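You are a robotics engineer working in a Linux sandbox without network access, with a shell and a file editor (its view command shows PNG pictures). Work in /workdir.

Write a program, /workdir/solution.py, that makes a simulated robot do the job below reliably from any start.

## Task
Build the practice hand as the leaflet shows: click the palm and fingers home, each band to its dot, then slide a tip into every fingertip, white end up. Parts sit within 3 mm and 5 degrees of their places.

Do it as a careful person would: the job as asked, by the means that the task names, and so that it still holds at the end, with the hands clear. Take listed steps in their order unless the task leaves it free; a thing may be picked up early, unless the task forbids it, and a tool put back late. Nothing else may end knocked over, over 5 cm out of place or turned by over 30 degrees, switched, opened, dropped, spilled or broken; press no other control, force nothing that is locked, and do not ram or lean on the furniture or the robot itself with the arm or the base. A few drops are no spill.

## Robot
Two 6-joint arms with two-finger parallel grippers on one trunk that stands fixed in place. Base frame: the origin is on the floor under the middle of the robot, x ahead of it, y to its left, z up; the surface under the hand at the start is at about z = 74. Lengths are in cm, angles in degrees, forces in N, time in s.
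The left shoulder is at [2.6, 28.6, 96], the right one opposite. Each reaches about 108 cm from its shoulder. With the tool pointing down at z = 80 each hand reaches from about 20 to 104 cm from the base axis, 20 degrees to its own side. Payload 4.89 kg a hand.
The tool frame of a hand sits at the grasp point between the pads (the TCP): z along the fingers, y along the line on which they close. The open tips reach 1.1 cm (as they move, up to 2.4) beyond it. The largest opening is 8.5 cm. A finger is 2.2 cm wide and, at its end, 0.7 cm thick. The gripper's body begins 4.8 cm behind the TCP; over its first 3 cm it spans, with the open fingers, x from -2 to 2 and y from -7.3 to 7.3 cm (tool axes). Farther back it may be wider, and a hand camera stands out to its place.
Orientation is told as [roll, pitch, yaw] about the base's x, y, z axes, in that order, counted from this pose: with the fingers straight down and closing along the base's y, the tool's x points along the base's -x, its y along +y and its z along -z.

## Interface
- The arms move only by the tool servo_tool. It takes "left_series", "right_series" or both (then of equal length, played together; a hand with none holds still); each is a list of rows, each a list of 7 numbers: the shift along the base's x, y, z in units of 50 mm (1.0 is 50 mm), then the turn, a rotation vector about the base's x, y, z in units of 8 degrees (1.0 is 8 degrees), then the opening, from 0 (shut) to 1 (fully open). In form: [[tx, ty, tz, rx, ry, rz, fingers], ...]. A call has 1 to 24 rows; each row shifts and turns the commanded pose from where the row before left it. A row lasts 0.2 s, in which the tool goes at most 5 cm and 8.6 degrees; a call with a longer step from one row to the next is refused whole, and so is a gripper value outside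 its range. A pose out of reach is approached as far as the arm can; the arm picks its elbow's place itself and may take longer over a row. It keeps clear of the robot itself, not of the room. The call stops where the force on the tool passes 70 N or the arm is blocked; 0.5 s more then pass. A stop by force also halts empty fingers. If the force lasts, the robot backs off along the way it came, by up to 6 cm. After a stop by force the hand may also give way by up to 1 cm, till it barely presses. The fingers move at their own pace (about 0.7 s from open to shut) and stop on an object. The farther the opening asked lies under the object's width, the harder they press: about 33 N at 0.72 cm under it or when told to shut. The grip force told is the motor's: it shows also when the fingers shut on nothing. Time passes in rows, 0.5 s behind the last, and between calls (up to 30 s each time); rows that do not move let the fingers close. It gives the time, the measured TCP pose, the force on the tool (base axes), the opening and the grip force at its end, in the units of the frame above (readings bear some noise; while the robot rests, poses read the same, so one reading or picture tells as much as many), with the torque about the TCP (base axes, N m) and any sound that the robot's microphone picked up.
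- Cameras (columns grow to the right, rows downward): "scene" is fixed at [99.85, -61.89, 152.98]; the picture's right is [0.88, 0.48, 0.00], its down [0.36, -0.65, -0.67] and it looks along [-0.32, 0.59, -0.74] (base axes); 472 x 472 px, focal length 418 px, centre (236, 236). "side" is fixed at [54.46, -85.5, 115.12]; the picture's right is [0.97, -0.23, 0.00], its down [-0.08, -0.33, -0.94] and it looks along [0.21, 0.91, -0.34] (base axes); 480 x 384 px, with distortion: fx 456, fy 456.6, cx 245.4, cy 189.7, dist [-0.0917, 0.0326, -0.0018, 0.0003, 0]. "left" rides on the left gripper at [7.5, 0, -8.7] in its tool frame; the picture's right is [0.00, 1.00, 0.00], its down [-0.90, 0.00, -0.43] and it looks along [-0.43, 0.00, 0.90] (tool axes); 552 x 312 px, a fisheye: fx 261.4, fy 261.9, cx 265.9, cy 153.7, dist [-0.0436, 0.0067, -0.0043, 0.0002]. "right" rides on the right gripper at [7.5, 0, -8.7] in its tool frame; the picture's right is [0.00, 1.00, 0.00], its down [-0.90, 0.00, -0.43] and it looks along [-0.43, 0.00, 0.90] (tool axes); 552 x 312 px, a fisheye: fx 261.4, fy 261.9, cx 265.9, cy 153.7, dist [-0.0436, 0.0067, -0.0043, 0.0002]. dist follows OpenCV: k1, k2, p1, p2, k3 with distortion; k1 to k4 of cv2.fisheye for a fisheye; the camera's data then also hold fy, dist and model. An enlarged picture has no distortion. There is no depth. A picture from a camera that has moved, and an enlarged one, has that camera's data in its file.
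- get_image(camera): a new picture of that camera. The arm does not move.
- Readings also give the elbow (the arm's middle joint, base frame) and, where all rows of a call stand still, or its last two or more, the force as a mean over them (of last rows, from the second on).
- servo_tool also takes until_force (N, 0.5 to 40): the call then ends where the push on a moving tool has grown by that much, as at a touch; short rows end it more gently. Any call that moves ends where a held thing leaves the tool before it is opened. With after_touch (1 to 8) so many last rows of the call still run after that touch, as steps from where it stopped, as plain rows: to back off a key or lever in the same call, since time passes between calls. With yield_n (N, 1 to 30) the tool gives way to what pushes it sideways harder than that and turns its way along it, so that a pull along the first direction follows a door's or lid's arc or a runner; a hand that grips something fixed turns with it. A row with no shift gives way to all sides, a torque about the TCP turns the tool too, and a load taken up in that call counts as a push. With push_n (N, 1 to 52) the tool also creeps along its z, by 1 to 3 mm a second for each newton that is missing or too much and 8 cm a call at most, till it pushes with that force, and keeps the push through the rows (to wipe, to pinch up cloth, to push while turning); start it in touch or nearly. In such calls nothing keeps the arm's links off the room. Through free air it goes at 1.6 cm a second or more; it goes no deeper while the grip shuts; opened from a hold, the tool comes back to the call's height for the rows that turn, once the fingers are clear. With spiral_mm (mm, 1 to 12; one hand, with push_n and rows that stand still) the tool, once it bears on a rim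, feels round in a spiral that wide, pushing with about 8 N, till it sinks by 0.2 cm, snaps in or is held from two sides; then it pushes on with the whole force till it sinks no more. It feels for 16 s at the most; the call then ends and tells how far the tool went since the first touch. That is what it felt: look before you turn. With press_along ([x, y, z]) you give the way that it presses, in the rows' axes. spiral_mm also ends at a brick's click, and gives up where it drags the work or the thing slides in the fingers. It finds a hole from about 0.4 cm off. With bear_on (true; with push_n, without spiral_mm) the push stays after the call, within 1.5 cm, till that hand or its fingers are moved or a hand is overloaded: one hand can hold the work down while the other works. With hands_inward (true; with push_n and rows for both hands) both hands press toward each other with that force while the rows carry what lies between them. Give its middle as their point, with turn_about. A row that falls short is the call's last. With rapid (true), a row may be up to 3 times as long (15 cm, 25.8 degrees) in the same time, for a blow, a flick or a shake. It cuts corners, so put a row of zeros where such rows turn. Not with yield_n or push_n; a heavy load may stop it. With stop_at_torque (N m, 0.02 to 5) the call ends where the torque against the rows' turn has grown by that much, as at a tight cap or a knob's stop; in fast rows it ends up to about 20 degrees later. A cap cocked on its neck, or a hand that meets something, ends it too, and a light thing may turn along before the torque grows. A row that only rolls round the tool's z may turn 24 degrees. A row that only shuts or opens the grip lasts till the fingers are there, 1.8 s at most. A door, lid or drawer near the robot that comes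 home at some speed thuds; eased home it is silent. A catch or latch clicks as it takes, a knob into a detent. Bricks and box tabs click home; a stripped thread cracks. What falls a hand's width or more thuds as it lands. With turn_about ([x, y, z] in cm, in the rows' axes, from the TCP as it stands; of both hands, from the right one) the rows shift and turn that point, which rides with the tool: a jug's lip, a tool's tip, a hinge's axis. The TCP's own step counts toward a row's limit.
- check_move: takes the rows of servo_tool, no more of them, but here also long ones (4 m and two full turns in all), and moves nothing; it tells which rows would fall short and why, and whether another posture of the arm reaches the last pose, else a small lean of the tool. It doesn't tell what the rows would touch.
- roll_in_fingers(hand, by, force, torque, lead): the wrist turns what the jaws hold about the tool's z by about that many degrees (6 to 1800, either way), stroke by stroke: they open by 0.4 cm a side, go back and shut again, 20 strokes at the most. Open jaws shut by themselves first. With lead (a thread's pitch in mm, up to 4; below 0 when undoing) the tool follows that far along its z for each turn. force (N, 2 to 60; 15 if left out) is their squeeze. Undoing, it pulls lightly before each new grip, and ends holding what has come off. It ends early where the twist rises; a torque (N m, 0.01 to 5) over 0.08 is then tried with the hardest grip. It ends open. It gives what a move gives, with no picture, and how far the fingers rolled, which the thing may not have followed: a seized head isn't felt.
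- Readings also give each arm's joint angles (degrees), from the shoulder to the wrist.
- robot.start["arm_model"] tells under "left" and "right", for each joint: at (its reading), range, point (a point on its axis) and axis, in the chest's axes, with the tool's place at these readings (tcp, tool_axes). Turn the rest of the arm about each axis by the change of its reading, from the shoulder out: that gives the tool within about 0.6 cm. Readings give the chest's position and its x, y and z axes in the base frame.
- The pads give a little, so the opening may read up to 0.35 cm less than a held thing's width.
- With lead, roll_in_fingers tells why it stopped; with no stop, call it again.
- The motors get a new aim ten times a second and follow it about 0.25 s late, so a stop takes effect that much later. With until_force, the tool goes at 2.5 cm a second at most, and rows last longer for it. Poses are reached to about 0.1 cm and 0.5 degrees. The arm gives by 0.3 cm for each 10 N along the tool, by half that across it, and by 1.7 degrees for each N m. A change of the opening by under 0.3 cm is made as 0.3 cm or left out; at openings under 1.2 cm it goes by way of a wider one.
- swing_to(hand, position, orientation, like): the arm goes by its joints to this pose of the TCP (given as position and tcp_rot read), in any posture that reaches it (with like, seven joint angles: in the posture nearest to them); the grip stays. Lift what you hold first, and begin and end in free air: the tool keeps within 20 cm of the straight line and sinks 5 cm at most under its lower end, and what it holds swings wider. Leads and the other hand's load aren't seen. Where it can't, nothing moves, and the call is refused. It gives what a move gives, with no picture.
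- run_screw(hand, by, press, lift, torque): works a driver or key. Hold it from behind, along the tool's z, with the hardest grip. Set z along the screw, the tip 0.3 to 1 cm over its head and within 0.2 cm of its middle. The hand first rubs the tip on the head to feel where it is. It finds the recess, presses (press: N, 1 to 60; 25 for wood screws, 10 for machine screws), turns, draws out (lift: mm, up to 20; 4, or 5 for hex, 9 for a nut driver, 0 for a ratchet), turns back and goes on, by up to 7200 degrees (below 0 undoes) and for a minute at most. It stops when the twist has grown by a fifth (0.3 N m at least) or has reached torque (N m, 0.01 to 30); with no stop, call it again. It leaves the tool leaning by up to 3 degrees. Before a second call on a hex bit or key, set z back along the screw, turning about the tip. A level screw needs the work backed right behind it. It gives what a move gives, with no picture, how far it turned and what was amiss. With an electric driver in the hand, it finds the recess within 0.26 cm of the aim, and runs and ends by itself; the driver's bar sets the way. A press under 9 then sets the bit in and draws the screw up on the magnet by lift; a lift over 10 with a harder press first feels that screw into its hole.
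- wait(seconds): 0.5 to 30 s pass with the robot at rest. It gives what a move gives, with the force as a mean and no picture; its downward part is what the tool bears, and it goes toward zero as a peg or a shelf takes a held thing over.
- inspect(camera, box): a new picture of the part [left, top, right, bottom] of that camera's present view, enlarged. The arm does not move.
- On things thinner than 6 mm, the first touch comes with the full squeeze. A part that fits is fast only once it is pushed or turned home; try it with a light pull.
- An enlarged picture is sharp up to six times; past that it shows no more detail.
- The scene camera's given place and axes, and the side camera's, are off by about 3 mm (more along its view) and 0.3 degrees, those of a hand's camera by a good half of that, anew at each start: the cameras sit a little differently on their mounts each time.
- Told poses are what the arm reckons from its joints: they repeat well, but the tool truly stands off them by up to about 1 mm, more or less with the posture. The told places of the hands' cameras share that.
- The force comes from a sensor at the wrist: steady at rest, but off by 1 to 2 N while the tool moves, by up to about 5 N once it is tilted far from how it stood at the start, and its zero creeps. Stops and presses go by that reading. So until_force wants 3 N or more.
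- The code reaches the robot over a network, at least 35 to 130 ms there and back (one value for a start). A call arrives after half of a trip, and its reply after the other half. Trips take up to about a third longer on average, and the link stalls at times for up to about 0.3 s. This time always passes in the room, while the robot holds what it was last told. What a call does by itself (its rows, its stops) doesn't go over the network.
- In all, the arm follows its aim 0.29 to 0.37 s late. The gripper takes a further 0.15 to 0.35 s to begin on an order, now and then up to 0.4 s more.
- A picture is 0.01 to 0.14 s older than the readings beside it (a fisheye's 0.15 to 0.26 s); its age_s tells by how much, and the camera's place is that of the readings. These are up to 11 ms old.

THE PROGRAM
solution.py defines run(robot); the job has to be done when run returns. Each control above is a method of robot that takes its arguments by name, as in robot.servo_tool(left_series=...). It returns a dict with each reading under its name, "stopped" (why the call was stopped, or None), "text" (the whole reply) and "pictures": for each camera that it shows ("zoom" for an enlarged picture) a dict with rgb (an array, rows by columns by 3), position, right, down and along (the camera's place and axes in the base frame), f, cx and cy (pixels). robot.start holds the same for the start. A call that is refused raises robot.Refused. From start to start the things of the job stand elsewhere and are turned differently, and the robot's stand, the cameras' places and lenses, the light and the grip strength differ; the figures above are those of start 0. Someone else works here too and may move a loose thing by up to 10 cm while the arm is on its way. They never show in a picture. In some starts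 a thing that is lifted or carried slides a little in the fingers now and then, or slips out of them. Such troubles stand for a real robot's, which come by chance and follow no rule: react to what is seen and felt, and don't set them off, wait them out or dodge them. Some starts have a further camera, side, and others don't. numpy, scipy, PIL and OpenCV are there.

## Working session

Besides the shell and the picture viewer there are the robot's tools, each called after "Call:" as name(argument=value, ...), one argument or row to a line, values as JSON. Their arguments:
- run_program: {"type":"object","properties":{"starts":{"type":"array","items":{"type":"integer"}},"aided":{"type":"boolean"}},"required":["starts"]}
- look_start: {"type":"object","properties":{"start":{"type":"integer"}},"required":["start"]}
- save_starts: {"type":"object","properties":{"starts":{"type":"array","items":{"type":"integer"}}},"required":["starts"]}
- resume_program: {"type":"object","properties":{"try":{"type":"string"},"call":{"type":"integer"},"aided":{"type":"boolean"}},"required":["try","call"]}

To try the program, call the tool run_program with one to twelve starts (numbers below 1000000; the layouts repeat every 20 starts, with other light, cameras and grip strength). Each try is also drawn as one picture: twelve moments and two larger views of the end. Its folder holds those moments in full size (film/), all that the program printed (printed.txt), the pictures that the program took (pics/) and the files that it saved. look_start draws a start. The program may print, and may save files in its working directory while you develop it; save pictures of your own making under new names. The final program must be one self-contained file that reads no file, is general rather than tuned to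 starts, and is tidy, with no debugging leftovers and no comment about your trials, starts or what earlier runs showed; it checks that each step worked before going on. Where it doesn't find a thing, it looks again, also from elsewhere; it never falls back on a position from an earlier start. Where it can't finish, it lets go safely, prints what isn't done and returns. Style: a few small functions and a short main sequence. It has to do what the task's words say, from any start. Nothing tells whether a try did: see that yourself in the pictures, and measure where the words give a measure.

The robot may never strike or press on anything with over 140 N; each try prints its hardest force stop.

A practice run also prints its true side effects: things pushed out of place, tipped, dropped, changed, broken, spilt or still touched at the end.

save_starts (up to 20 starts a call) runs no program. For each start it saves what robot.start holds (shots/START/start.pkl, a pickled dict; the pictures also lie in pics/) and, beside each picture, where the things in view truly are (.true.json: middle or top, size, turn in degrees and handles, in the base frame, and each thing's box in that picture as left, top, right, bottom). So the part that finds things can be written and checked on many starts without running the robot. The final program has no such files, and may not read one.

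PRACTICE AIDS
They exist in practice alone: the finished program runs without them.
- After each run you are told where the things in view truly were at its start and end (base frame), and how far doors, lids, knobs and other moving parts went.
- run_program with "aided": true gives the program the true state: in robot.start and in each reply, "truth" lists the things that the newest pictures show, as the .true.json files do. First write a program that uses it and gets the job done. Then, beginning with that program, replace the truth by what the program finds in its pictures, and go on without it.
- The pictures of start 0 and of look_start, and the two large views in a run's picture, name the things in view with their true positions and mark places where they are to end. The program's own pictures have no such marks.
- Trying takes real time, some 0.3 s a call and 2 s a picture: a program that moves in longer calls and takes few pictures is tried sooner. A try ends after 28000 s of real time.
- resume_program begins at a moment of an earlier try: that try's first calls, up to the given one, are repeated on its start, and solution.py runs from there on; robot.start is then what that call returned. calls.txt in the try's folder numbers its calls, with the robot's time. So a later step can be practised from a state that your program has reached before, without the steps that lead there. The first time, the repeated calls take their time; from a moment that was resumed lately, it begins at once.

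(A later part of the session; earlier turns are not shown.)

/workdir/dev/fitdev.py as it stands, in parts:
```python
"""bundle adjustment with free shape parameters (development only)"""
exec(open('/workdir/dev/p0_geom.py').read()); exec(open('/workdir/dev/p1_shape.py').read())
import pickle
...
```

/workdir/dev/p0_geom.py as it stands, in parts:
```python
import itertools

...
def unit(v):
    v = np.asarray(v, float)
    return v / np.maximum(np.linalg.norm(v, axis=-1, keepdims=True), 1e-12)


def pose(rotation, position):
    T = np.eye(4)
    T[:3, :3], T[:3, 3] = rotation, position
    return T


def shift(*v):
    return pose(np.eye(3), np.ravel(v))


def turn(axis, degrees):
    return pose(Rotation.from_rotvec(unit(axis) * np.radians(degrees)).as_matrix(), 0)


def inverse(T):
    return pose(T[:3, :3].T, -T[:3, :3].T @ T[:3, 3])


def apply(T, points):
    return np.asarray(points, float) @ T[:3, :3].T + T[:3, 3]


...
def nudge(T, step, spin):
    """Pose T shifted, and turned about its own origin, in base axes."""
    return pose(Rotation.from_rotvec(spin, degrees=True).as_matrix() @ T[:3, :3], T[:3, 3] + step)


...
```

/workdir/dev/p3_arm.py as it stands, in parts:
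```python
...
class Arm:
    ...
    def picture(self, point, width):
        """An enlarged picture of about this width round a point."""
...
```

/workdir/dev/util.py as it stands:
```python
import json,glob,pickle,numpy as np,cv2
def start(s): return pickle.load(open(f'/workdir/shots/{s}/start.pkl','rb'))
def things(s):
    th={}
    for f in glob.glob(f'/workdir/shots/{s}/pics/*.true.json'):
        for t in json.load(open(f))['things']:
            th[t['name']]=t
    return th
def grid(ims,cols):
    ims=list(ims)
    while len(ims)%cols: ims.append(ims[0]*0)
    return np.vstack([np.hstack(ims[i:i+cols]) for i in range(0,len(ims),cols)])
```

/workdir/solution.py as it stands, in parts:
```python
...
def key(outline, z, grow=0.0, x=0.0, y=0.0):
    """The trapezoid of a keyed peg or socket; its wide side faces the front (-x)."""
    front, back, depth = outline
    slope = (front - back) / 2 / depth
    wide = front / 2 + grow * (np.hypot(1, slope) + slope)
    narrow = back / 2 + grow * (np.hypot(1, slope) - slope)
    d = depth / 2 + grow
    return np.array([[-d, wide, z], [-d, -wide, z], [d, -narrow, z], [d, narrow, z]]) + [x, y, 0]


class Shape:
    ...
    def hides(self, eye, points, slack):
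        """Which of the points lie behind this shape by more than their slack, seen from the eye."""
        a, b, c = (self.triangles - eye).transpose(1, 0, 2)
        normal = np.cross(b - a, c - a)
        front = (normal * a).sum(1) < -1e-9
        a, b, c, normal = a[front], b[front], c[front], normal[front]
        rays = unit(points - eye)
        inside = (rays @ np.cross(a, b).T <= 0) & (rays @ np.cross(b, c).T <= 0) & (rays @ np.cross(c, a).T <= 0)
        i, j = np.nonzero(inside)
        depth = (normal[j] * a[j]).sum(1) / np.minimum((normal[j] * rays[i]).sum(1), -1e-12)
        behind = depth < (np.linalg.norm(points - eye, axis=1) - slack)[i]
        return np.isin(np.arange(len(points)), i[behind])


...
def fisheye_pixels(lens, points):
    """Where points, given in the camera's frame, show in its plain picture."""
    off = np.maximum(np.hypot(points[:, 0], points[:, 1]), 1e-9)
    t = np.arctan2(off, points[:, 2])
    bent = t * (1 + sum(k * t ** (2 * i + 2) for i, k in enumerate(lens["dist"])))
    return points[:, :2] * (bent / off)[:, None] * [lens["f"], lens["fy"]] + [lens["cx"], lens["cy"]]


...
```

View /workdir/v/a.png

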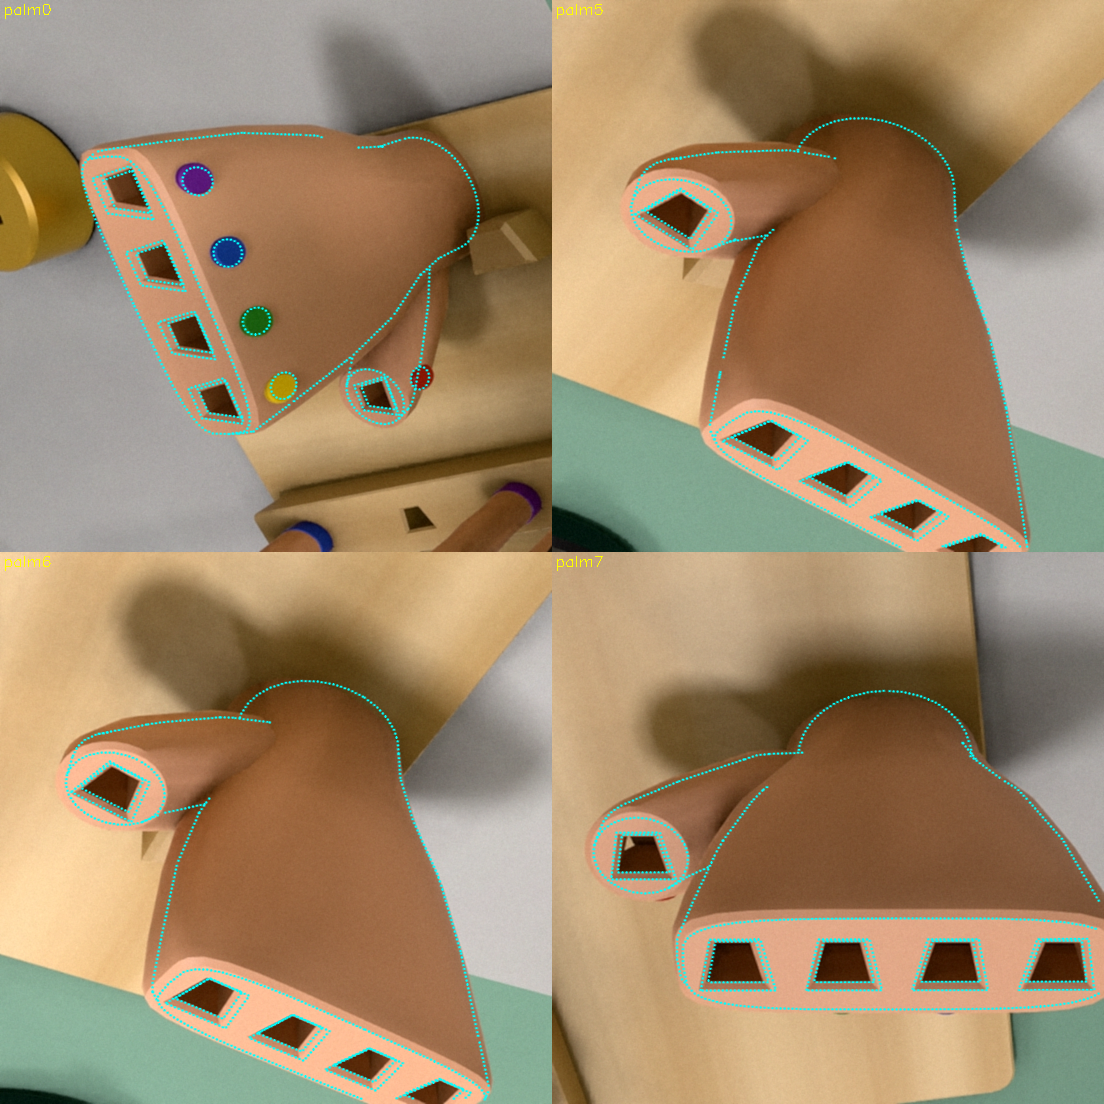

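```bash
cd /workdir/dev; cat >> util.py <<'E'
def data(s): return pickle.load(open(f'/workdir/runs/006_start{s}/data.pkl','rb'))
S6=[0,1,2,3,5,6,7,8,9,10,11,12]
E
python -c "
from util import *
ims=[cv2.resize(data(s)[0]['survey']['rgb'][...,::-1],(420,420),interpolation=cv2.INTER_AREA) for s in S6]
cv2.imwrite('../v/a.png',grid(ims,4))
d=data(0)[0]
for k in d: print(k,d[k]['rgb'].shape,round(d[k]['f']),np.round(d[k]['position'],1),end='; ')
"
```

```text
wide (552, 552, 3) 334 [ 56.2   5.  118.4]; Lstand0 (552, 552, 3) 968 [ 72.2  -1.1 101.3]; Lstand1 (552, 552, 3) 970 [ 77.2   4.9 101.3]; Lstand2 (552, 552, 3) 970 [ 77.3  -7.  101.4]; Lstand3 (552, 552, 3) 970 [64.8 12.5 93.2]; survey (552, 552, 3) 383 [ 63.2  29.  114.9]; cuff0 (552, 552, 3) 1397 [ 77.1  37.3 102.6]; cuff1 (552, 552, 3) 1494 [63.9 37.2 99.4]; cuff2 (552, 552, 3) 1500 [ 86.1  22.8 100.4]; palm0 (552, 552, 3) 898 [ 79.7  23.3 103.2]; palm1 (552, 552, 3) 978 [ 71.8  33.2 101.1]; palm2 (552, 552, 3) 978 [ 88.6   9.  101.1]; thumb0 (552, 552, 3) 1398 [ 53.4  30.8 101.8]; thumb1 (552, 552, 3) 1513 [45.4 40.6 99.6]; thumb2 (552, 552, 3) 1509 [62.5 16.2 99.5]; index (552, 552, 3) 1267 [ 50.6  17.7 100.7]; ring (552, 552, 3) 1267 [ 49.9  37.7 100.7]; Rstand0 (552, 552, 3) 970 [ 72.3  -1.  101.4]; Rstand1 (552, 552, 3) 972 [ 77.2   4.9 101.3]; Rstand2 (552, 552, 3) 972 [ 77.2  -7.  101.3]; Rstand3 (552, 552, 3) 972 [ 64.7 -14.5  93.2]; tips (552, 552, 3) 461 [ 55.3 -29.9 106.3]; tip0 (552, 552, 3) 1902 [ 62.7 -19.   91.2]; tip1 (552, 552, 3) 1910 [ 77.2 -28.1  97. ]; 
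```

View /workdir/v/a.png

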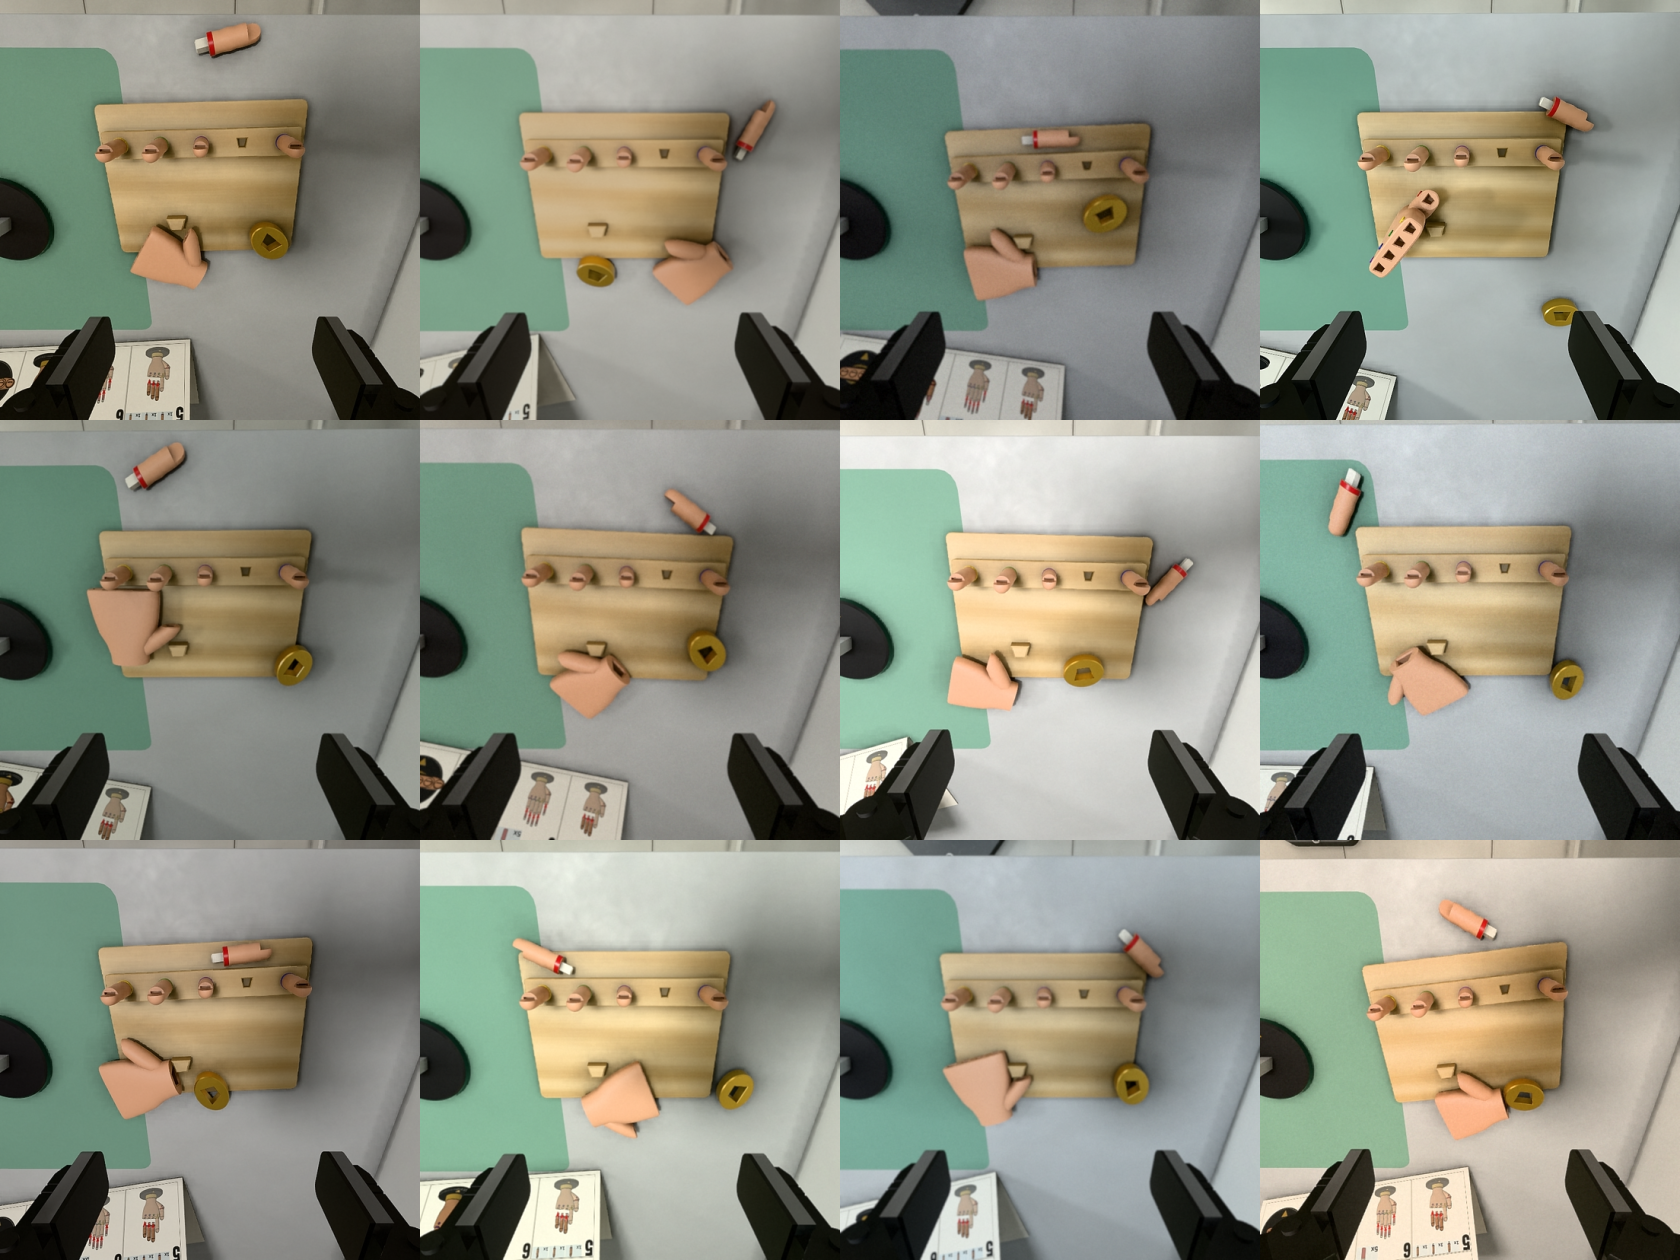

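```bash
cd /workdir/dev; cat > c_stat.py <<'E'
from util import *
import matplotlib; matplotlib.use('Agg')
def white(rgb):
    px=rgb[::4,::4].reshape(-1,3).astype(float); px=px[(px.min(1)>70)&(px.max(1)<245)]
    g=np.ones(3)
    for lim in (.25,.12,.06,.04):
        c=np.log(px/g); c-=c.mean(1,keepdims=True); g=g*np.exp(np.median(c[np.ptp(c,axis=1)<lim],0))
    return g
ims=[]
for s in S6:
    d=data(s)[0]; gl=white(d['wide']['rgb']); print(s,gl.round(3),white(d['survey']['rgb']).round(3),white(d['tips']['rgb']).round(3))
    H=np.zeros((100,90))
    for k in ('palm0','palm1','cuff0','cuff1','thumb0','thumb1','index','ring'):
        if k not in d: continue
        hsv=cv2.cvtColor((cv2.GaussianBlur(d[k]['rgb'].astype(np.float32),(0,0),1.5)/gl/255).astype(np.float32),cv2.COLOR_RGB2HSV).reshape(-1,3)
        hsv=hsv[hsv[:,2]>.15]
        H+=np.histogram2d(hsv[:,1],(hsv[:,0]+20)%360,[100,90],[[0,1],[0,90]])[0]
    im=cv2.resize((np.log1p(H)*25).clip(0,255).astype(np.uint8),None,fx=3.5,fy=2.5,interpolation=cv2.INTER_NEAREST); im=cv2.applyColorMap(im,cv2.COLORMAP_INFERNO)
    for h in (0,20,30,40,50): cv2.line(im,(int((h+20)*3.5),0),(int((h+20)*3.5),250),(0,120,0)); cv2.putText(im,str(h),(int((h+20)*3.5),10),0,.35,(255,255,255))
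    for sat in (.2,.4,.6,.8): cv2.line(im,(0,int(sat*250)),(315,int(sat*250)),(0,120,0))
    ims.append(im)
cv2.imwrite('../v/a.png',grid(ims,4))
E
sed -i 's/^import matplotlib.*//' c_stat.py; python c_stat.py
```

```text
0 [1.06  1.024 0.918] [1.028 1.018 0.958] [1.048 1.005 0.95 ]
1 [1.02  1.014 0.97 ] [1.017 1.013 0.973] [1.052 1.001 0.951]
2 [0.982 1.004 1.019] [0.98  1.003 1.021] [1.01  1.001 0.993]
3 [0.977 1.024 1.007] [0.974 1.022 1.008] [0.99  1.018 0.993]
5 [1.03  1.03  0.939] [0.996 1.021 0.986] [0.999 1.019 0.985]
6 [1.016 1.009 0.981] [1.016 1.009 0.979] [0.995 1.013 0.993]
7 [1.007 1.008 0.985] [1.007 1.008 0.987] [0.982 1.024 0.996]
8 [0.976 1.011 1.024] [0.974 1.008 1.021] [1.034 0.996 0.973]
9 [1.011 1.006 0.988] [1.01  1.005 0.987] [1.022 1.004 0.975]
10 [1.034 1.032 0.931] [1.003 1.026 0.973] [1.009 1.034 0.96 ]
11 [0.96  1.013 1.034] [0.96  1.012 1.033] [0.974 1.003 1.023]
12 [1.064 1.009 0.936] [1.065 1.01  0.935] [1.002 1.021 0.979]
```

View /workdir/v/a.png

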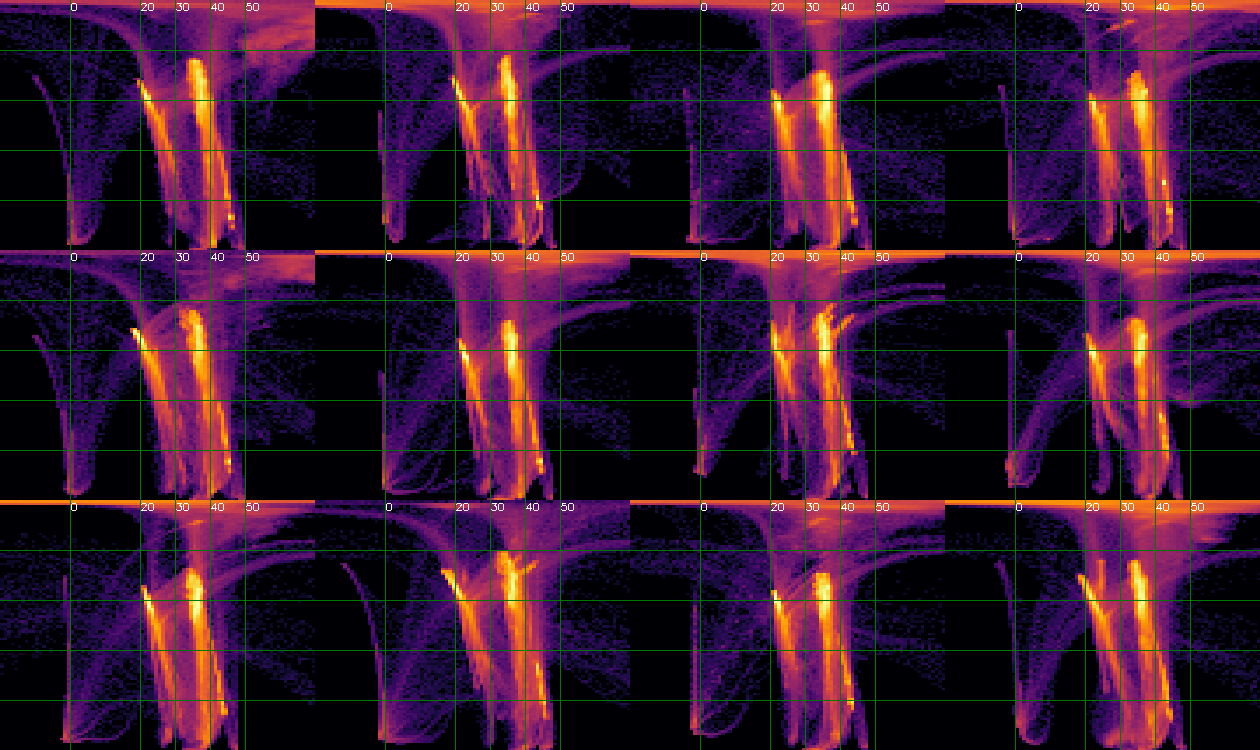

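```bash
cd /workdir/dev; python -c "
from util import *
ims=[cv2.resize(data(s)[0][k]['rgb'][...,::-1],(420,420),interpolation=cv2.INTER_AREA) for s in (1,7) for k in ('tips','tip0','tip1')]
cv2.imwrite('../v/a.png',grid(ims,3))
"
```

```text
(no output)
```

View /workdir/v/a.png

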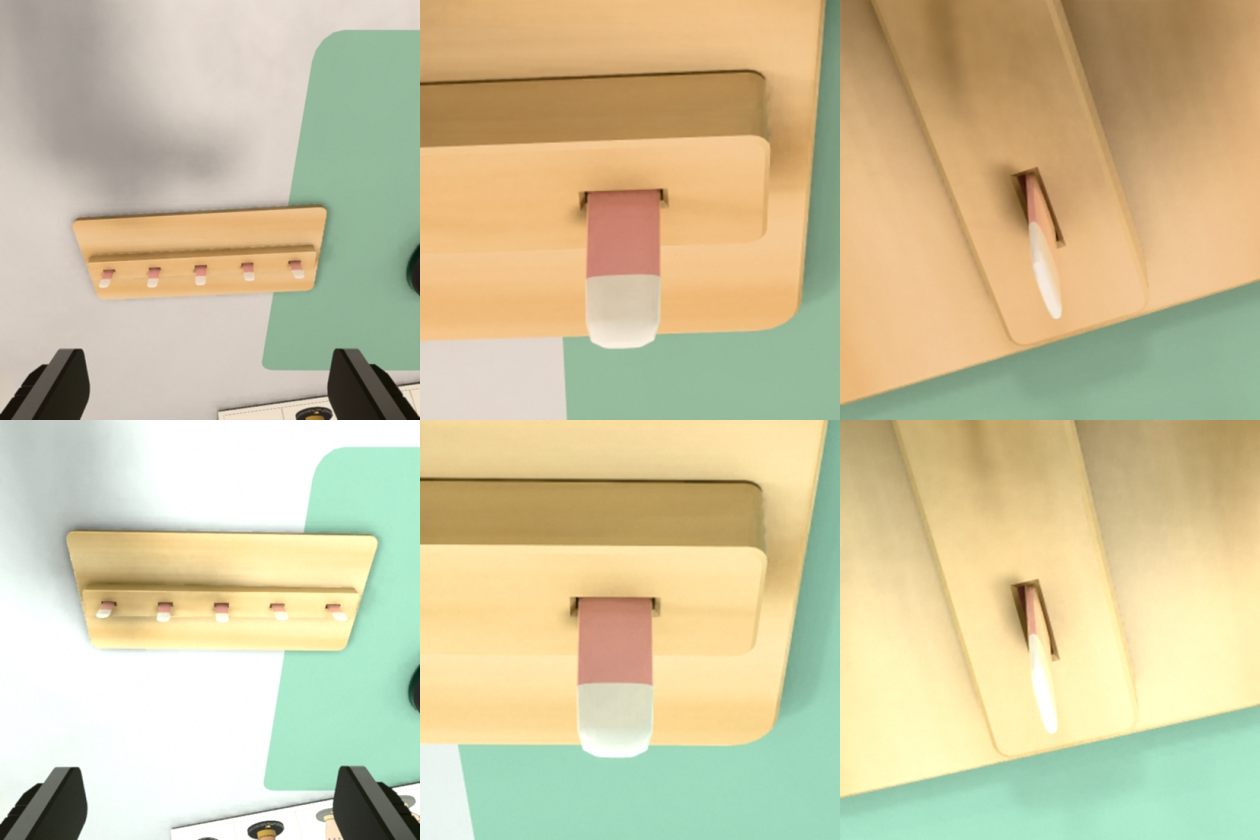

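```bash
cd /workdir/dev; cat > p1_shape.py <<'E'


# ---------------------------------------------------------------- shapes


def oval(rx, ry, z, x=0.0, y=0.0, power=2.0, corners=32):
    a = np.arange(corners) * 2 * np.pi / corners
    c, s = np.cos(a), np.sin(a)
    return np.c_[x + rx * np.sign(c) * abs(c) ** (2 / power), y + ry * np.sign(s) * abs(s) ** (2 / power),
                 np.full(corners, z)]


def slab(rx, ry, z, corner, x=0.0, y=0.0):
    """A rectangle with round corners."""
    quarter = np.repeat(np.arange(4), 4)
    a = np.radians(90 * quarter + np.tile([0, 30, 60, 90], 4))
    hub = np.array([[1, 1], [-1, 1], [-1, -1], [1, -1]])[quarter] * [rx - corner, ry - corner]
    return np.c_[hub + corner * np.c_[np.cos(a), np.sin(a)] + [x, y], np.full(16, z)]


def key(outline, z, grow=0.0, x=0.0, y=0.0):
    """The trapezoid of a keyed peg or socket; its wide side faces the front (-x)."""
    front, back, depth = outline
    slope = (front - back) / 2 / depth
    wide = front / 2 + grow * (np.hypot(1, slope) + slope)
    narrow = back / 2 + grow * (np.hypot(1, slope) - slope)
    d = depth / 2 + grow
    return np.array([[-d, wide, z], [-d, -wide, z], [d, -narrow, z], [d, narrow, z]]) + [x, y, 0]


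def scatter(triangles, count):
    """Points spread evenly over triangles, with the normals there."""
    a, b, c = triangles.transpose(1, 0, 2)
    normals = np.cross(b - a, c - a)
    area = np.cumsum(np.linalg.norm(normals, axis=1))
    steps = np.arange(count) + 0.5
    k = np.searchsorted(area, steps / count * area[-1])
    u, v = np.sqrt(steps * 0.7549 % 1)[:, None], (steps * 0.5698 % 1)[:, None]
    return a[k] + u * (b - a)[k] + u * v * (c - b)[k], unit(normals[k])


class Shape:
    """Solids, each a colour and a stack of rings, and marks on them, each a closed line and the way it faces."""

    def __init__(self, solids, marks=()):
        edges, self.faces = [], {}
        for colour, rings in solids:
            rings = np.array(rings, float)
            ends = [np.broadcast_to(r.mean(0), r.shape)[None] for r in (rings[0], rings[-1])]
            a = np.concatenate([ends[0], rings, ends[1]])
            b = np.roll(a, -1, 1)
            normals = unit(np.cross(b[1:] - a[:-1], a[1:] - b[:-1]))
            around = np.stack([a[1:-1], b[1:-1], normals[:-1], normals[1:]], 2)
            along = np.stack([a[1:-2], a[2:-1], normals[1:-1], np.roll(normals, 1, 1)[1:-1]], 2)
            edges += [around.reshape(-1, 4, 3), along.reshape(-1, 4, 3)]
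            faces = np.r_[np.stack([a[:-1], b[:-1], b[1:]], 2)[1:], np.stack([a[:-1], b[1:], a[1:]], 2)[:-1]]
            self.faces[colour] = np.r_[self.faces.get(colour, np.zeros((0, 3, 3))), faces.reshape(-1, 3, 3)]
        count = sum(map(len, edges))
        for line, facing in marks:
            facing = np.broadcast_to(unit(facing), line.shape)
            edges.append(np.stack([line, np.roll(line, -1, 0), facing, facing], 1))
        self.edges, self.triangles = np.concatenate(edges), np.concatenate(list(self.faces.values()))
        self.marked = np.arange(len(self.edges)) >= count
        self.sharp = self.marked | ((self.edges[:, 2] * self.edges[:, 3]).sum(1) < 0.8)
        self.corners = self.edges[:, 0]
        self.middle = (self.corners.min(0) + self.corners.max(0)) / 2
        self.radius = np.linalg.norm(self.corners - self.middle, axis=1).max()

    @functools.cached_property
    def skin(self):
        """Points all over the surface."""
        a, b, c = self.triangles.transpose(1, 0, 2)
        area = np.linalg.norm(np.cross(b - a, c - a), axis=1).sum() / 2
        return scatter(self.triangles, int(np.clip(area * 8, 200, 4000)))[0]

    @functools.cached_property
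    def probes(self):
        """For each colour, open points of the surface that show it, with their normals."""
        found = {}
        for colour, faces in self.faces.items():
            points, normals = scatter(faces, 90)
            bare = [not self.hides(p + 20 * n, p[None], 0.03)[0] for p, n in zip(points, normals)]
            found[colour] = points[bare], normals[bare]
        return found

    def hides(self, eye, points, slack):
        """Which of the points lie behind this shape by more than their slack, seen from the eye."""
        a, b, c = (self.triangles - eye).transpose(1, 0, 2)
        normal = np.cross(b - a, c - a)
        front = (normal * a).sum(1) < -1e-9
        a, b, c, normal = a[front], b[front], c[front], normal[front]
        rays = unit(points - eye)
        inside = (rays @ np.cross(a, b).T <= 0) & (rays @ np.cross(b, c).T <= 0) & (rays @ np.cross(c, a).T <= 0)
        i, j = np.nonzero(inside)
        depth = (normal[j] * a[j]).sum(1) / np.minimum((normal[j] * rays[i]).sum(1), -1e-12)
        behind = depth < (np.linalg.norm(points - eye, axis=1) - slack)[i]
        return np.isin(np.arange(len(points)), i[behind])
E
sed -i 's/^import itertools/import functools\nimport itertools/' p0_geom.py
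cat > p2_view.py <<'E'


# ---------------------------------------------------------------- pictures

COLOURS = {  # hue from, to; saturation from, to; brightness from, to
    "skin": (11, 30, 0.2, 0.85, 0.12, 2), "wood": (31, 52, 0.15, 0.66, 0.15, 2), "gold": (40, 52, 0.6, 1, 0.15, 2),
    "pink": (-20, 11, 0.18, 0.62, 0.2, 2), "white": (-30, 330, 0, 0.22, 0.3, 2), "black": (-30, 330, 0, 1, 0, 0.22),
    "red": (-15, 10, 0.62, 1, 0.12, 2), "yellow": (42, 66, 0.6, 1, 0.2, 2), "green": (85, 140, 0.45, 1, 0.08, 2),
    "blue": (205, 245, 0.45, 1, 0.1, 2), "purple": (258, 305, 0.4, 1, 0.1, 2), "mat": (125, 180, 0.12, 0.55, 0.15, 2),
}


def camera_pose(picture):
    axes = np.array([picture["right"], picture["down"], picture["along"]]).T
    return pose(Rotation.from_matrix(axes).as_matrix(), picture["position"])


def fisheye_pixels(lens, points):
    """Where points, given in the camera's frame, show in its plain picture."""
    off = np.maximum(np.hypot(points[:, 0], points[:, 1]), 1e-9)
    t = np.arctan2(off, points[:, 2])
    bent = t * (1 + sum(k * t ** (2 * i + 2) for i, k in enumerate(lens["dist"])))
    return points[:, :2] * (bent / off)[:, None] * [lens["f"], lens["fy"]] + [lens["cx"], lens["cy"]]


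def colour_cast(rgb):
    """The tint of the grey that fills most of a picture."""
    pixels = rgb[::4, ::4].reshape(-1, 3).astype(float)
    tint = np.log(pixels[(pixels.min(1) > 50) & (pixels.max(1) < 250)])
    tint -= tint.mean(1, keepdims=True)
    cast = np.zeros(3)
    for limit in (0.25, 0.12, 0.06, 0.04):
        near = np.ptp(tint - cast, axis=1) < limit
        if near.sum() > 200:
            cast = np.median(tint[near], 0)
    return np.exp(cast)


class View:
    """An enlarged picture with the pose of its camera."""

    def __init__(self, picture, correction, cast):
        self.pose = camera_pose(picture) @ correction
        self.focal, self.centre = picture["f"], np.array([picture["cx"], picture["cy"]]) - 0.5
        self.image = cv2.GaussianBlur(picture["rgb"].astype(np.float32), (0, 0), 0.8)
        self.cast, self.masks = cast, {}

    def project(self, points):
        q = apply(inverse(self.pose), points)
        return q[..., :2] / np.maximum(q[..., 2:], 1e-3) * self.focal + self.centre

    def shows(self, pixels, margin=4):
        return ((pixels > margin) & (pixels < np.array(self.image.shape[1::-1]) - 1 - margin)).all(-1)

    def mask(self, *colours):
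        """How far each pixel has one of these colours, from 0 to 1."""
        if colours not in self.masks:
            hue, saturation, brightness = cv2.split(cv2.cvtColor(self.image / np.float32(255 * self.cast), cv2.COLOR_RGB2HSV))
            hue = (hue + 30) % 360 - 30 - 3.5 * (self.image[..., 0] > 250)
            inside = [(h0 <= hue) & (hue <= h1) & (s0 <= saturation) & (saturation <= s1) & (b0 <= brightness) & (brightness <= b1)
                      for h0, h1, s0, s1, b0, b1 in map(COLOURS.get, colours)]
            self.masks[colours] = cv2.GaussianBlur(np.any(inside, 0).astype(np.float32), (0, 0), 1.0)
        return self.masks[colours]

    def read(self, colour, points):
        """The mask of a colour at these points; nan outside the picture."""
        pixels = self.project(points)
        seen = self.shows(pixels, 0)
        u, v = np.moveaxis(np.where(seen[..., None], pixels + 0.5, 0).astype(int), -1, 0)
        return np.where(seen, self.mask(colour)[v, u], np.nan)


def colour_match(shape, T, views, shifts=np.zeros((1, 3))):
    """How well the pictures show a shape's colours at pose T, for each of several shifts; from 0 to 1."""
    total = 1.0
    for colour, (points, normals) in shape.probes.items():
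        points, normals = apply(T, points), normals @ T[:3, :3].T
        hits = count = 0
        for view in views:
            facing = normals @ unit(view.pose[:3, 3] - points.mean(0) - shifts.mean(0)) > 0.25
            values = view.read(colour, points[facing] + shifts[:, None])
            hits, count = hits + np.nansum(values, 1), count + np.where(np.isnan(values), 0.25, 1).sum(1)
        total = total * (hits + 0.5) / (count + 1.5)
    return total ** (1 / len(shape.probes))


def outline(shape, T, view, others, rim_only):
    """Points on the edges of a shape that a view should show, with the edges' directions in the picture."""
    eye, edges = apply(inverse(T), view.pose[:3, 3]), shape.edges
    one, two = (edges[:, 2:] * unit(eye - edges[:, :1])).sum(2).T
    edges, marked = (a[(one * two < 0) | (shape.sharp & (np.maximum(one, two) > 0.15) & (not rim_only))]
                     for a in (edges, shape.marked))
    line = np.diff(view.project(apply(T, edges[:, :2])), axis=1)[:, 0]
    length = np.minimum(np.linalg.norm(line, axis=1), 2000)
    ends = np.cumsum(length)
    places = np.arange(2, ends[-1], max(5, ends[-1] / 500))
    k = np.searchsorted(ends, places)
    local = edges[k, 1] + ((ends[k] - places) / length[k])[:, None] * (edges[k, 0] - edges[k, 1])
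    points = apply(T, local)
    seen = view.shows(view.project(points)) & ~shape.hides(eye, local, np.where(marked[k], 0.25, 0.1))
    for other, place in others:
        back = inverse(place)
        seen[seen] = ~other.hides(apply(back, view.pose[:3, 3]), apply(back, points[seen]), 0.05)
    return points[seen], unit(line[k][seen])


def nearest_edges(image, pixels, tangents, reach):
    """How far the nearest strong edge lies across each tangent, in pixels, and how clear it is."""
    step = max(1.0, reach / 10)
    across = np.arange(-int(reach / step) - 2, int(reach / step) + 3) * step
    normals, profile = tangents @ [[0, 1], [-1, 0]], 0
    for along in (-2, 0, 2):
        grid = ((pixels + along * tangents)[:, None] + across[:, None] * normals[:, None]).astype(np.float32)
        profile = profile + np.atleast_3d(cv2.remap(image, grid, None, cv2.INTER_LINEAR, borderMode=cv2.BORDER_REPLICATE)) / 3
    slope = np.linalg.norm(profile[:, 2:] - profile[:, :-2], axis=2)
    before, here, after, across = slope[:, :-2], slope[:, 1:-1], slope[:, 2:], across[2:-2]
    clear = np.where((here >= before) & (here > after) & (here > 4), np.minimum(here / 25, 1), 0)
    best = np.arange(len(pixels)), (np.sqrt(clear) * np.exp(-1.5 * (across / reach) ** 2)).argmax(1)
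    between = 0.5 * (before - after)[best] / np.minimum((before - 2 * here + after)[best], -1e-6)
    return normals, across[best[1]] + step * np.clip(between, -0.5, 0.5), clear[best]


def fit(shape, T, views, reaches, spread=(1.0, 10.0), others=(), by_colour=False, calibrate=False):
    """Move a shape from pose T until its edges lie on those in the views; gives the pose and the share that do.

    reaches: how far to look for edges in each round (cm). spread: how far it may have to move and turn.
    by_colour: go by the outline of its colours. calibrate: also correct the camera's pose in all views alike.
    """
    sigma = np.r_[np.repeat(spread, 3) if len(spread) == 2 else spread, np.repeat([0.3, 0.3], 3) if calibrate else [1e-6] * 6]
    moved, share = np.zeros(12), 0.0
    for reach in reaches:
        middle, rows = apply(T, shape.middle), []
        for view in views:
            points, tangents = outline(shape, T, view, others, by_colour)
            if len(points):
                q, pixels = apply(inverse(view.pose), points), view.project(points)
                span = max(2.5, reach * view.focal / q[:, 2].mean())
                image = 40 * view.mask(*[c for c in shape.faces if c != "white"]) if by_colour else view.image
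                normals, off, clear = nearest_edges(image, pixels, tangents, span)
                local = np.c_[normals * view.focal, -(normals * (pixels - view.centre)).sum(1)] / q[:, 2:]
                world = local @ view.pose[:3, :3].T
                rows.append(np.c_[world, np.radians(np.cross(points - middle, world)), -local,
                                  -np.radians(np.cross(q, local)), off, 4 * clear] / (span / 4))
                rows[-1][:, 13] = clear
        if not rows:
            return T, 0.0
        rows = np.concatenate(rows)
        J, off, clear, change = rows[:, :12], rows[:, 12], rows[:, 13], np.zeros(12)
        for _ in range(8):
            weight = clear / (1 + (off - J @ change) ** 2) / 6
            change = np.linalg.solve(J.T @ (J * weight[:, None]) + np.diag(sigma ** -2), J.T @ (weight * off) - moved / sigma ** 2)
        moved += change
        T = nudge(T @ shift(shape.middle), change[:3], change[3:6]) @ shift(-shape.middle)
        for view in views if calibrate else ():
            view.pose = view.pose @ nudge(np.eye(4), change[6:9], change[9:])
        share = float(np.mean(np.sqrt(clear) / (1 + ((off - J @ change) / 2) ** 4)))
    return T, share
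E
sed -i 's/off, 4 \* clear\] \/ (span \/ 4))/off, clear] \/ np.r_[[span \/ 4] * 13, 1])/; /rows\[-1\]\[:, 13\] = clear/d' p2_view.py
cat > p2b_parts.py <<'E'


# ---------------------------------------------------------------- the kit (cm; z up as built, the front faces -x)

POST_KEY, PEG_KEY = (2.81, 1.68, 1.8), (1.1, 0.66, 0.9)
SOCKETS = {"thumb": (-0.1, 5.8, 5.15), "index": (0, 3.24, 9.8), "middle": (0, 1.08, 9.8),
           "ring": (0, -1.08, 9.8), "little": (0, -3.24, 9.8)}
FINGERS = {"thumb": ("red", 5.8, 1.02), "index": ("yellow", 7.4, 0.9), "middle": ("green", 8.2, 0.9),
           "ring": ("blue", 7.6, 0.875), "little": ("purple", 6.0, 0.85)}  # band, length, radius
NAIL_BED, BED_LENGTH, SLOT_WIDTH = -0.175, 1.5, 0.245


def stand_shape():
    disc = [oval(r, r, z, corners=48) for r, z in [(6.2, 0), (6.2, 1.3), (5.9, 1.6)]]
    post = [key(POST_KEY, 1.6), key(POST_KEY, 6.0), key(POST_KEY, 6.2, -0.2)]
    arrow = np.array([[-5.5, 0, 1.62], [-3.8, -0.9, 1.62], [-3.8, 0.9, 1.62]])
    return Shape([("black", disc), ("white", post)], [(arrow, Z)])


def cuff_shape():
    rings = [oval(2.3 - cut, 3.0 - cut, z) for cut, z in [(0.15, 0), (0, 0.15), (0, 2.05), (0.15, 2.2)]]
    return Shape([("gold", rings)], [(key(POST_KEY, 2.2, 0.085), Z), (key(POST_KEY, 0, 0.085), -Z)])


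def finger_shape(band, length, radius):
    def ring(z, part, flat):
        edge = np.arccos(max(-1, NAIL_BED / (part * radius)))
        a = np.r_[np.linspace(-edge, edge, 15), np.linspace(edge, 2 * np.pi - edge, 11)[1:-1]]
        points = np.c_[part * radius * np.cos(a), part * radius * np.sin(a), np.full(len(a), z)]
        return np.maximum(points, [NAIL_BED if flat else -9, -9, -9])

    step = length - BED_LENGTH
    shaft = [(0.57, 1.017), (0.245 * length, 0.963), (0.39 * length, 1.033), (0.51 * length, 0.958), (0.6 * length, 0.978),
             (step, 0.966)]
    end = [(step + 0.002, 0.966), (length - 0.86, 0.92), (length - 0.53, 0.845), (length - 0.23, 0.68), (length - 0.03, 0.33)]
    body = [ring(*r, False) for r in shaft] + [ring(*r, True) for r in end]
    collar = [oval(radius + 0.02, radius + 0.02, z, corners=24) for z in (0, 0.57)]
    peg = [key(PEG_KEY, -1.4, -0.12), key(PEG_KEY, -1.28), key(PEG_KEY, 0)]
    slot = key((1.15, 1.15, SLOT_WIDTH), step, x=NAIL_BED - SLOT_WIDTH / 2)
    return Shape([("skin", body), (band, collar), ("white", peg)], [(slot, Z)])


def tip_shape():
    pink = [key((2 * r, 2 * r, 0.2), z) for r, z in [(0.38, 0), (0.55, 0.25), (0.55, 2.75)]]
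    white = [key((2 * r, 2 * r, 0.2), z) for r, z in [(0.55, 2.75), (0.55, 3.65), (0.47, 3.88), (0.3, 4.0)]]
    return Shape([("pink", pink), ("white", white)])
E
cat > lib.py <<'E'
"""everything in final form, for offline work"""
for f in ('p0_geom','p1_shape','p2_view','p2b_parts'): exec(open(f'/workdir/dev/{f}.py').read())
import pickle,time
from util import *
np.set_printoptions(precision=3, suppress=True, linewidth=160)
def draw(items, v, scale=1.0, label=''):
    im = cv2.resize(v.image[..., ::-1].clip(0,255).astype(np.uint8),None,fx=scale,fy=scale,interpolation=cv2.INTER_CUBIC if scale>1 else cv2.INTER_AREA)
    for shape,T in items:
        for p in v.project(outline(shape, T, v, (), False)[0]): cv2.circle(im, tuple(np.round(((p+.5)*scale-.5) * 16).astype(int)), 9, (255, 255, 0), -1, cv2.LINE_AA, 4)
    cv2.putText(im,label,(3,14),0,0.5,(0,255,255),1)
    return im
def rpy(T): return Rotation.from_matrix(T[:3,:3]).as_euler('xyz',degrees=True)
E
cat > t_cal.py <<'E'
from lib import *
ST=stand_shape(); cal={}
for s in S6:
    d,th=data(s); c=th['hand stand']['centre']; cal[s]={}
    for side,wb in (('L','survey'),('R','tips')):
        cast=colour_cast(d[wb]['rgb']); t=time.time()
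        V=[View(d[f'{side}stand{k}'],np.eye(4),cast) for k in range(4) if f'{side}stand{k}' in d]
        told=V[0].pose
        T,q=fit(ST,shift(c[0],c[1],74),V,(.5,.4,.3,.2,.15,.1,.07,.05),spread=(1,1,.1,.2,.2,10),calibrate=True)
        e=inverse(told)@V[0].pose; cal[s][side]=(e,cast,T)
        print(s,side,len(V),round(q,2),T[:3,3]-[c[0],c[1],74],rpy(T),'eye',e[:3,3],rpy(e),round(time.time()-t,2))
pickle.dump(cal,open('cal6.pkl','wb'))
E
python t_cal.py
```

```text
0 L 4 0.76 [ 0.016  0.086 -0.049] [ 0.088 -0.202 -0.588] eye [ 0.113 -0.304 -0.22 ] [-0.154 -0.41   0.507] 0.09
0 R 4 0.82 [-0.075  0.052  0.026] [ 0.008  0.025 -0.317] eye [ 0.069  0.234 -0.147] [ 0.019 -0.307  0.132] 0.09
1 L 4 0.79 [ 0.018 -0.068 -0.032] [-0.031 -0.02  -0.266] eye [-0.031 -0.075  0.154] [ 0.067 -0.167  0.112] 0.08
1 R 4 0.84 [-0.033 -0.073  0.058] [-0.044  0.068 -0.235] eye [ 0.039 -0.099 -0.212] [ 0.106 -0.032  0.14 ] 0.07
2 L 4 0.76 [ 0.082 -0.027 -0.073] [ 0.113 -0.014 -0.142] eye [ 0.156 -0.093  0.106] [ 0.012 -0.186  0.134] 0.07
2 R 4 0.83 [-0.095 -0.094 -0.092] [-0.048  0.14  -0.51 ] eye [ 0.122 -0.281 -0.011] [ 0.008 -0.247  0.524] 0.06
3 L 4 0.86 [-0.057 -0.088 -0.1  ] [-0.032  0.04  -0.105] eye [ 0.05  -0.022  0.123] [0.075 0.059 0.028] 0.07
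3 R 4 0.88 [-0.083  0.012 -0.006] [-0.036  0.071 -0.168] eye [ 0.065 -0.045  0.092] [-0.119  0.016 -0.09 ] 0.08
5 L 4 0.78 [ 0.029  0.066 -0.047] [ 0.018 -0.102 -0.443] eye [ 0.042 -0.04   0.377] [-0.037 -0.318  0.207] 0.07
5 R 2 0.83 [ 0.017 -0.011 -0.011] [ 0.009  0.033 -0.054] eye [-0.095 -0.027 -0.132] [-0.031 -0.016 -0.01 ] 0.04
6 L 4 0.79 [-0.133 -0.033 -0.012] [-0.03   0.189  0.288] eye [ 0.032 -0.07   0.304] [-0.089  0.315 -0.244] 0.08
6 R 4 0.79 [-0.034  0.073  0.111] [-0.039  0.015  0.203] eye [-0.085 -0.136 -0.061] [-0.219  0.079  0.039] 0.07
7 L 4 0.83 [-0.033  0.047 -0.093] [-0.012 -0.056 -0.273] eye [ 0.007  0.003 -0.439] [ 0.057 -0.057  0.033] 0.07
7 R 4 0.85 [ 0.056 -0.065 -0.043] [-0.048 -0.028  0.11 ] eye [-0.017 -0.017  0.15 ] [0.17  0.296 0.052] 0.07
8 L 4 0.83 [-0.038 -0.104 -0.116] [-0.005  0.067  0.349] eye [-0.075 -0.005  0.662] [-0.105  0.199 -0.244] 0.07
8 R 4 0.86 [-0.065 -0.023 -0.006] [-0.063 -0.053  0.238] eye [0.009 0.09  0.105] [-0.041  0.209 -0.119] 0.07
9 L 4 0.83 [ 0.011  0.123 -0.04 ] [-0.022  0.049 -0.066] eye [-0.018 -0.015  0.375] [-0.196 -0.008  0.012] 0.07
9 R 4 0.8 [ 0.028 -0.062  0.011] [-0.171  0.073 -0.016] eye [0.038 0.05  0.393] [-0.045  0.016  0.034] 0.06
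10 L 4 0.83 [-0.014  0.006 -0.028] [-0.099 -0.116 -0.152] eye [-0.104 -0.063  0.29 ] [-0.041 -0.126  0.297] 0.07
10 R 4 0.85 [0.079 0.065 0.028] [-0.064 -0.134  0.336] eye [ 0.125  0.035 -0.174] [-0.033  0.108 -0.246] 0.07
11 L 4 0.73 [ 0.113 -0.007 -0.008] [-0.06  -0.123 -0.704] eye [ 0.045  0.005 -0.137] [-0.018 -0.38   0.52 ] 0.07
11 R 4 0.84 [ 0.103 -0.095 -0.04 ] [-0.094  0.008 -0.185] eye [ 0.155 -0.096  0.019] [ 0.132 -0.238  0.294] 0.07
12 L 4 0.85 [-0.055 -0.058 -0.08 ] [ 0.012  0.121 -0.109] eye [-0.129 -0.041 -0.618] [ 0.069  0.065 -0.083] 0.07
12 R 4 0.85 [-0.064 -0.011  0.129] [-0.102 -0.016  0.063] eye [0.174 0.225 0.09 ] [-0.047 -0.108 -0.209] 0.07
```

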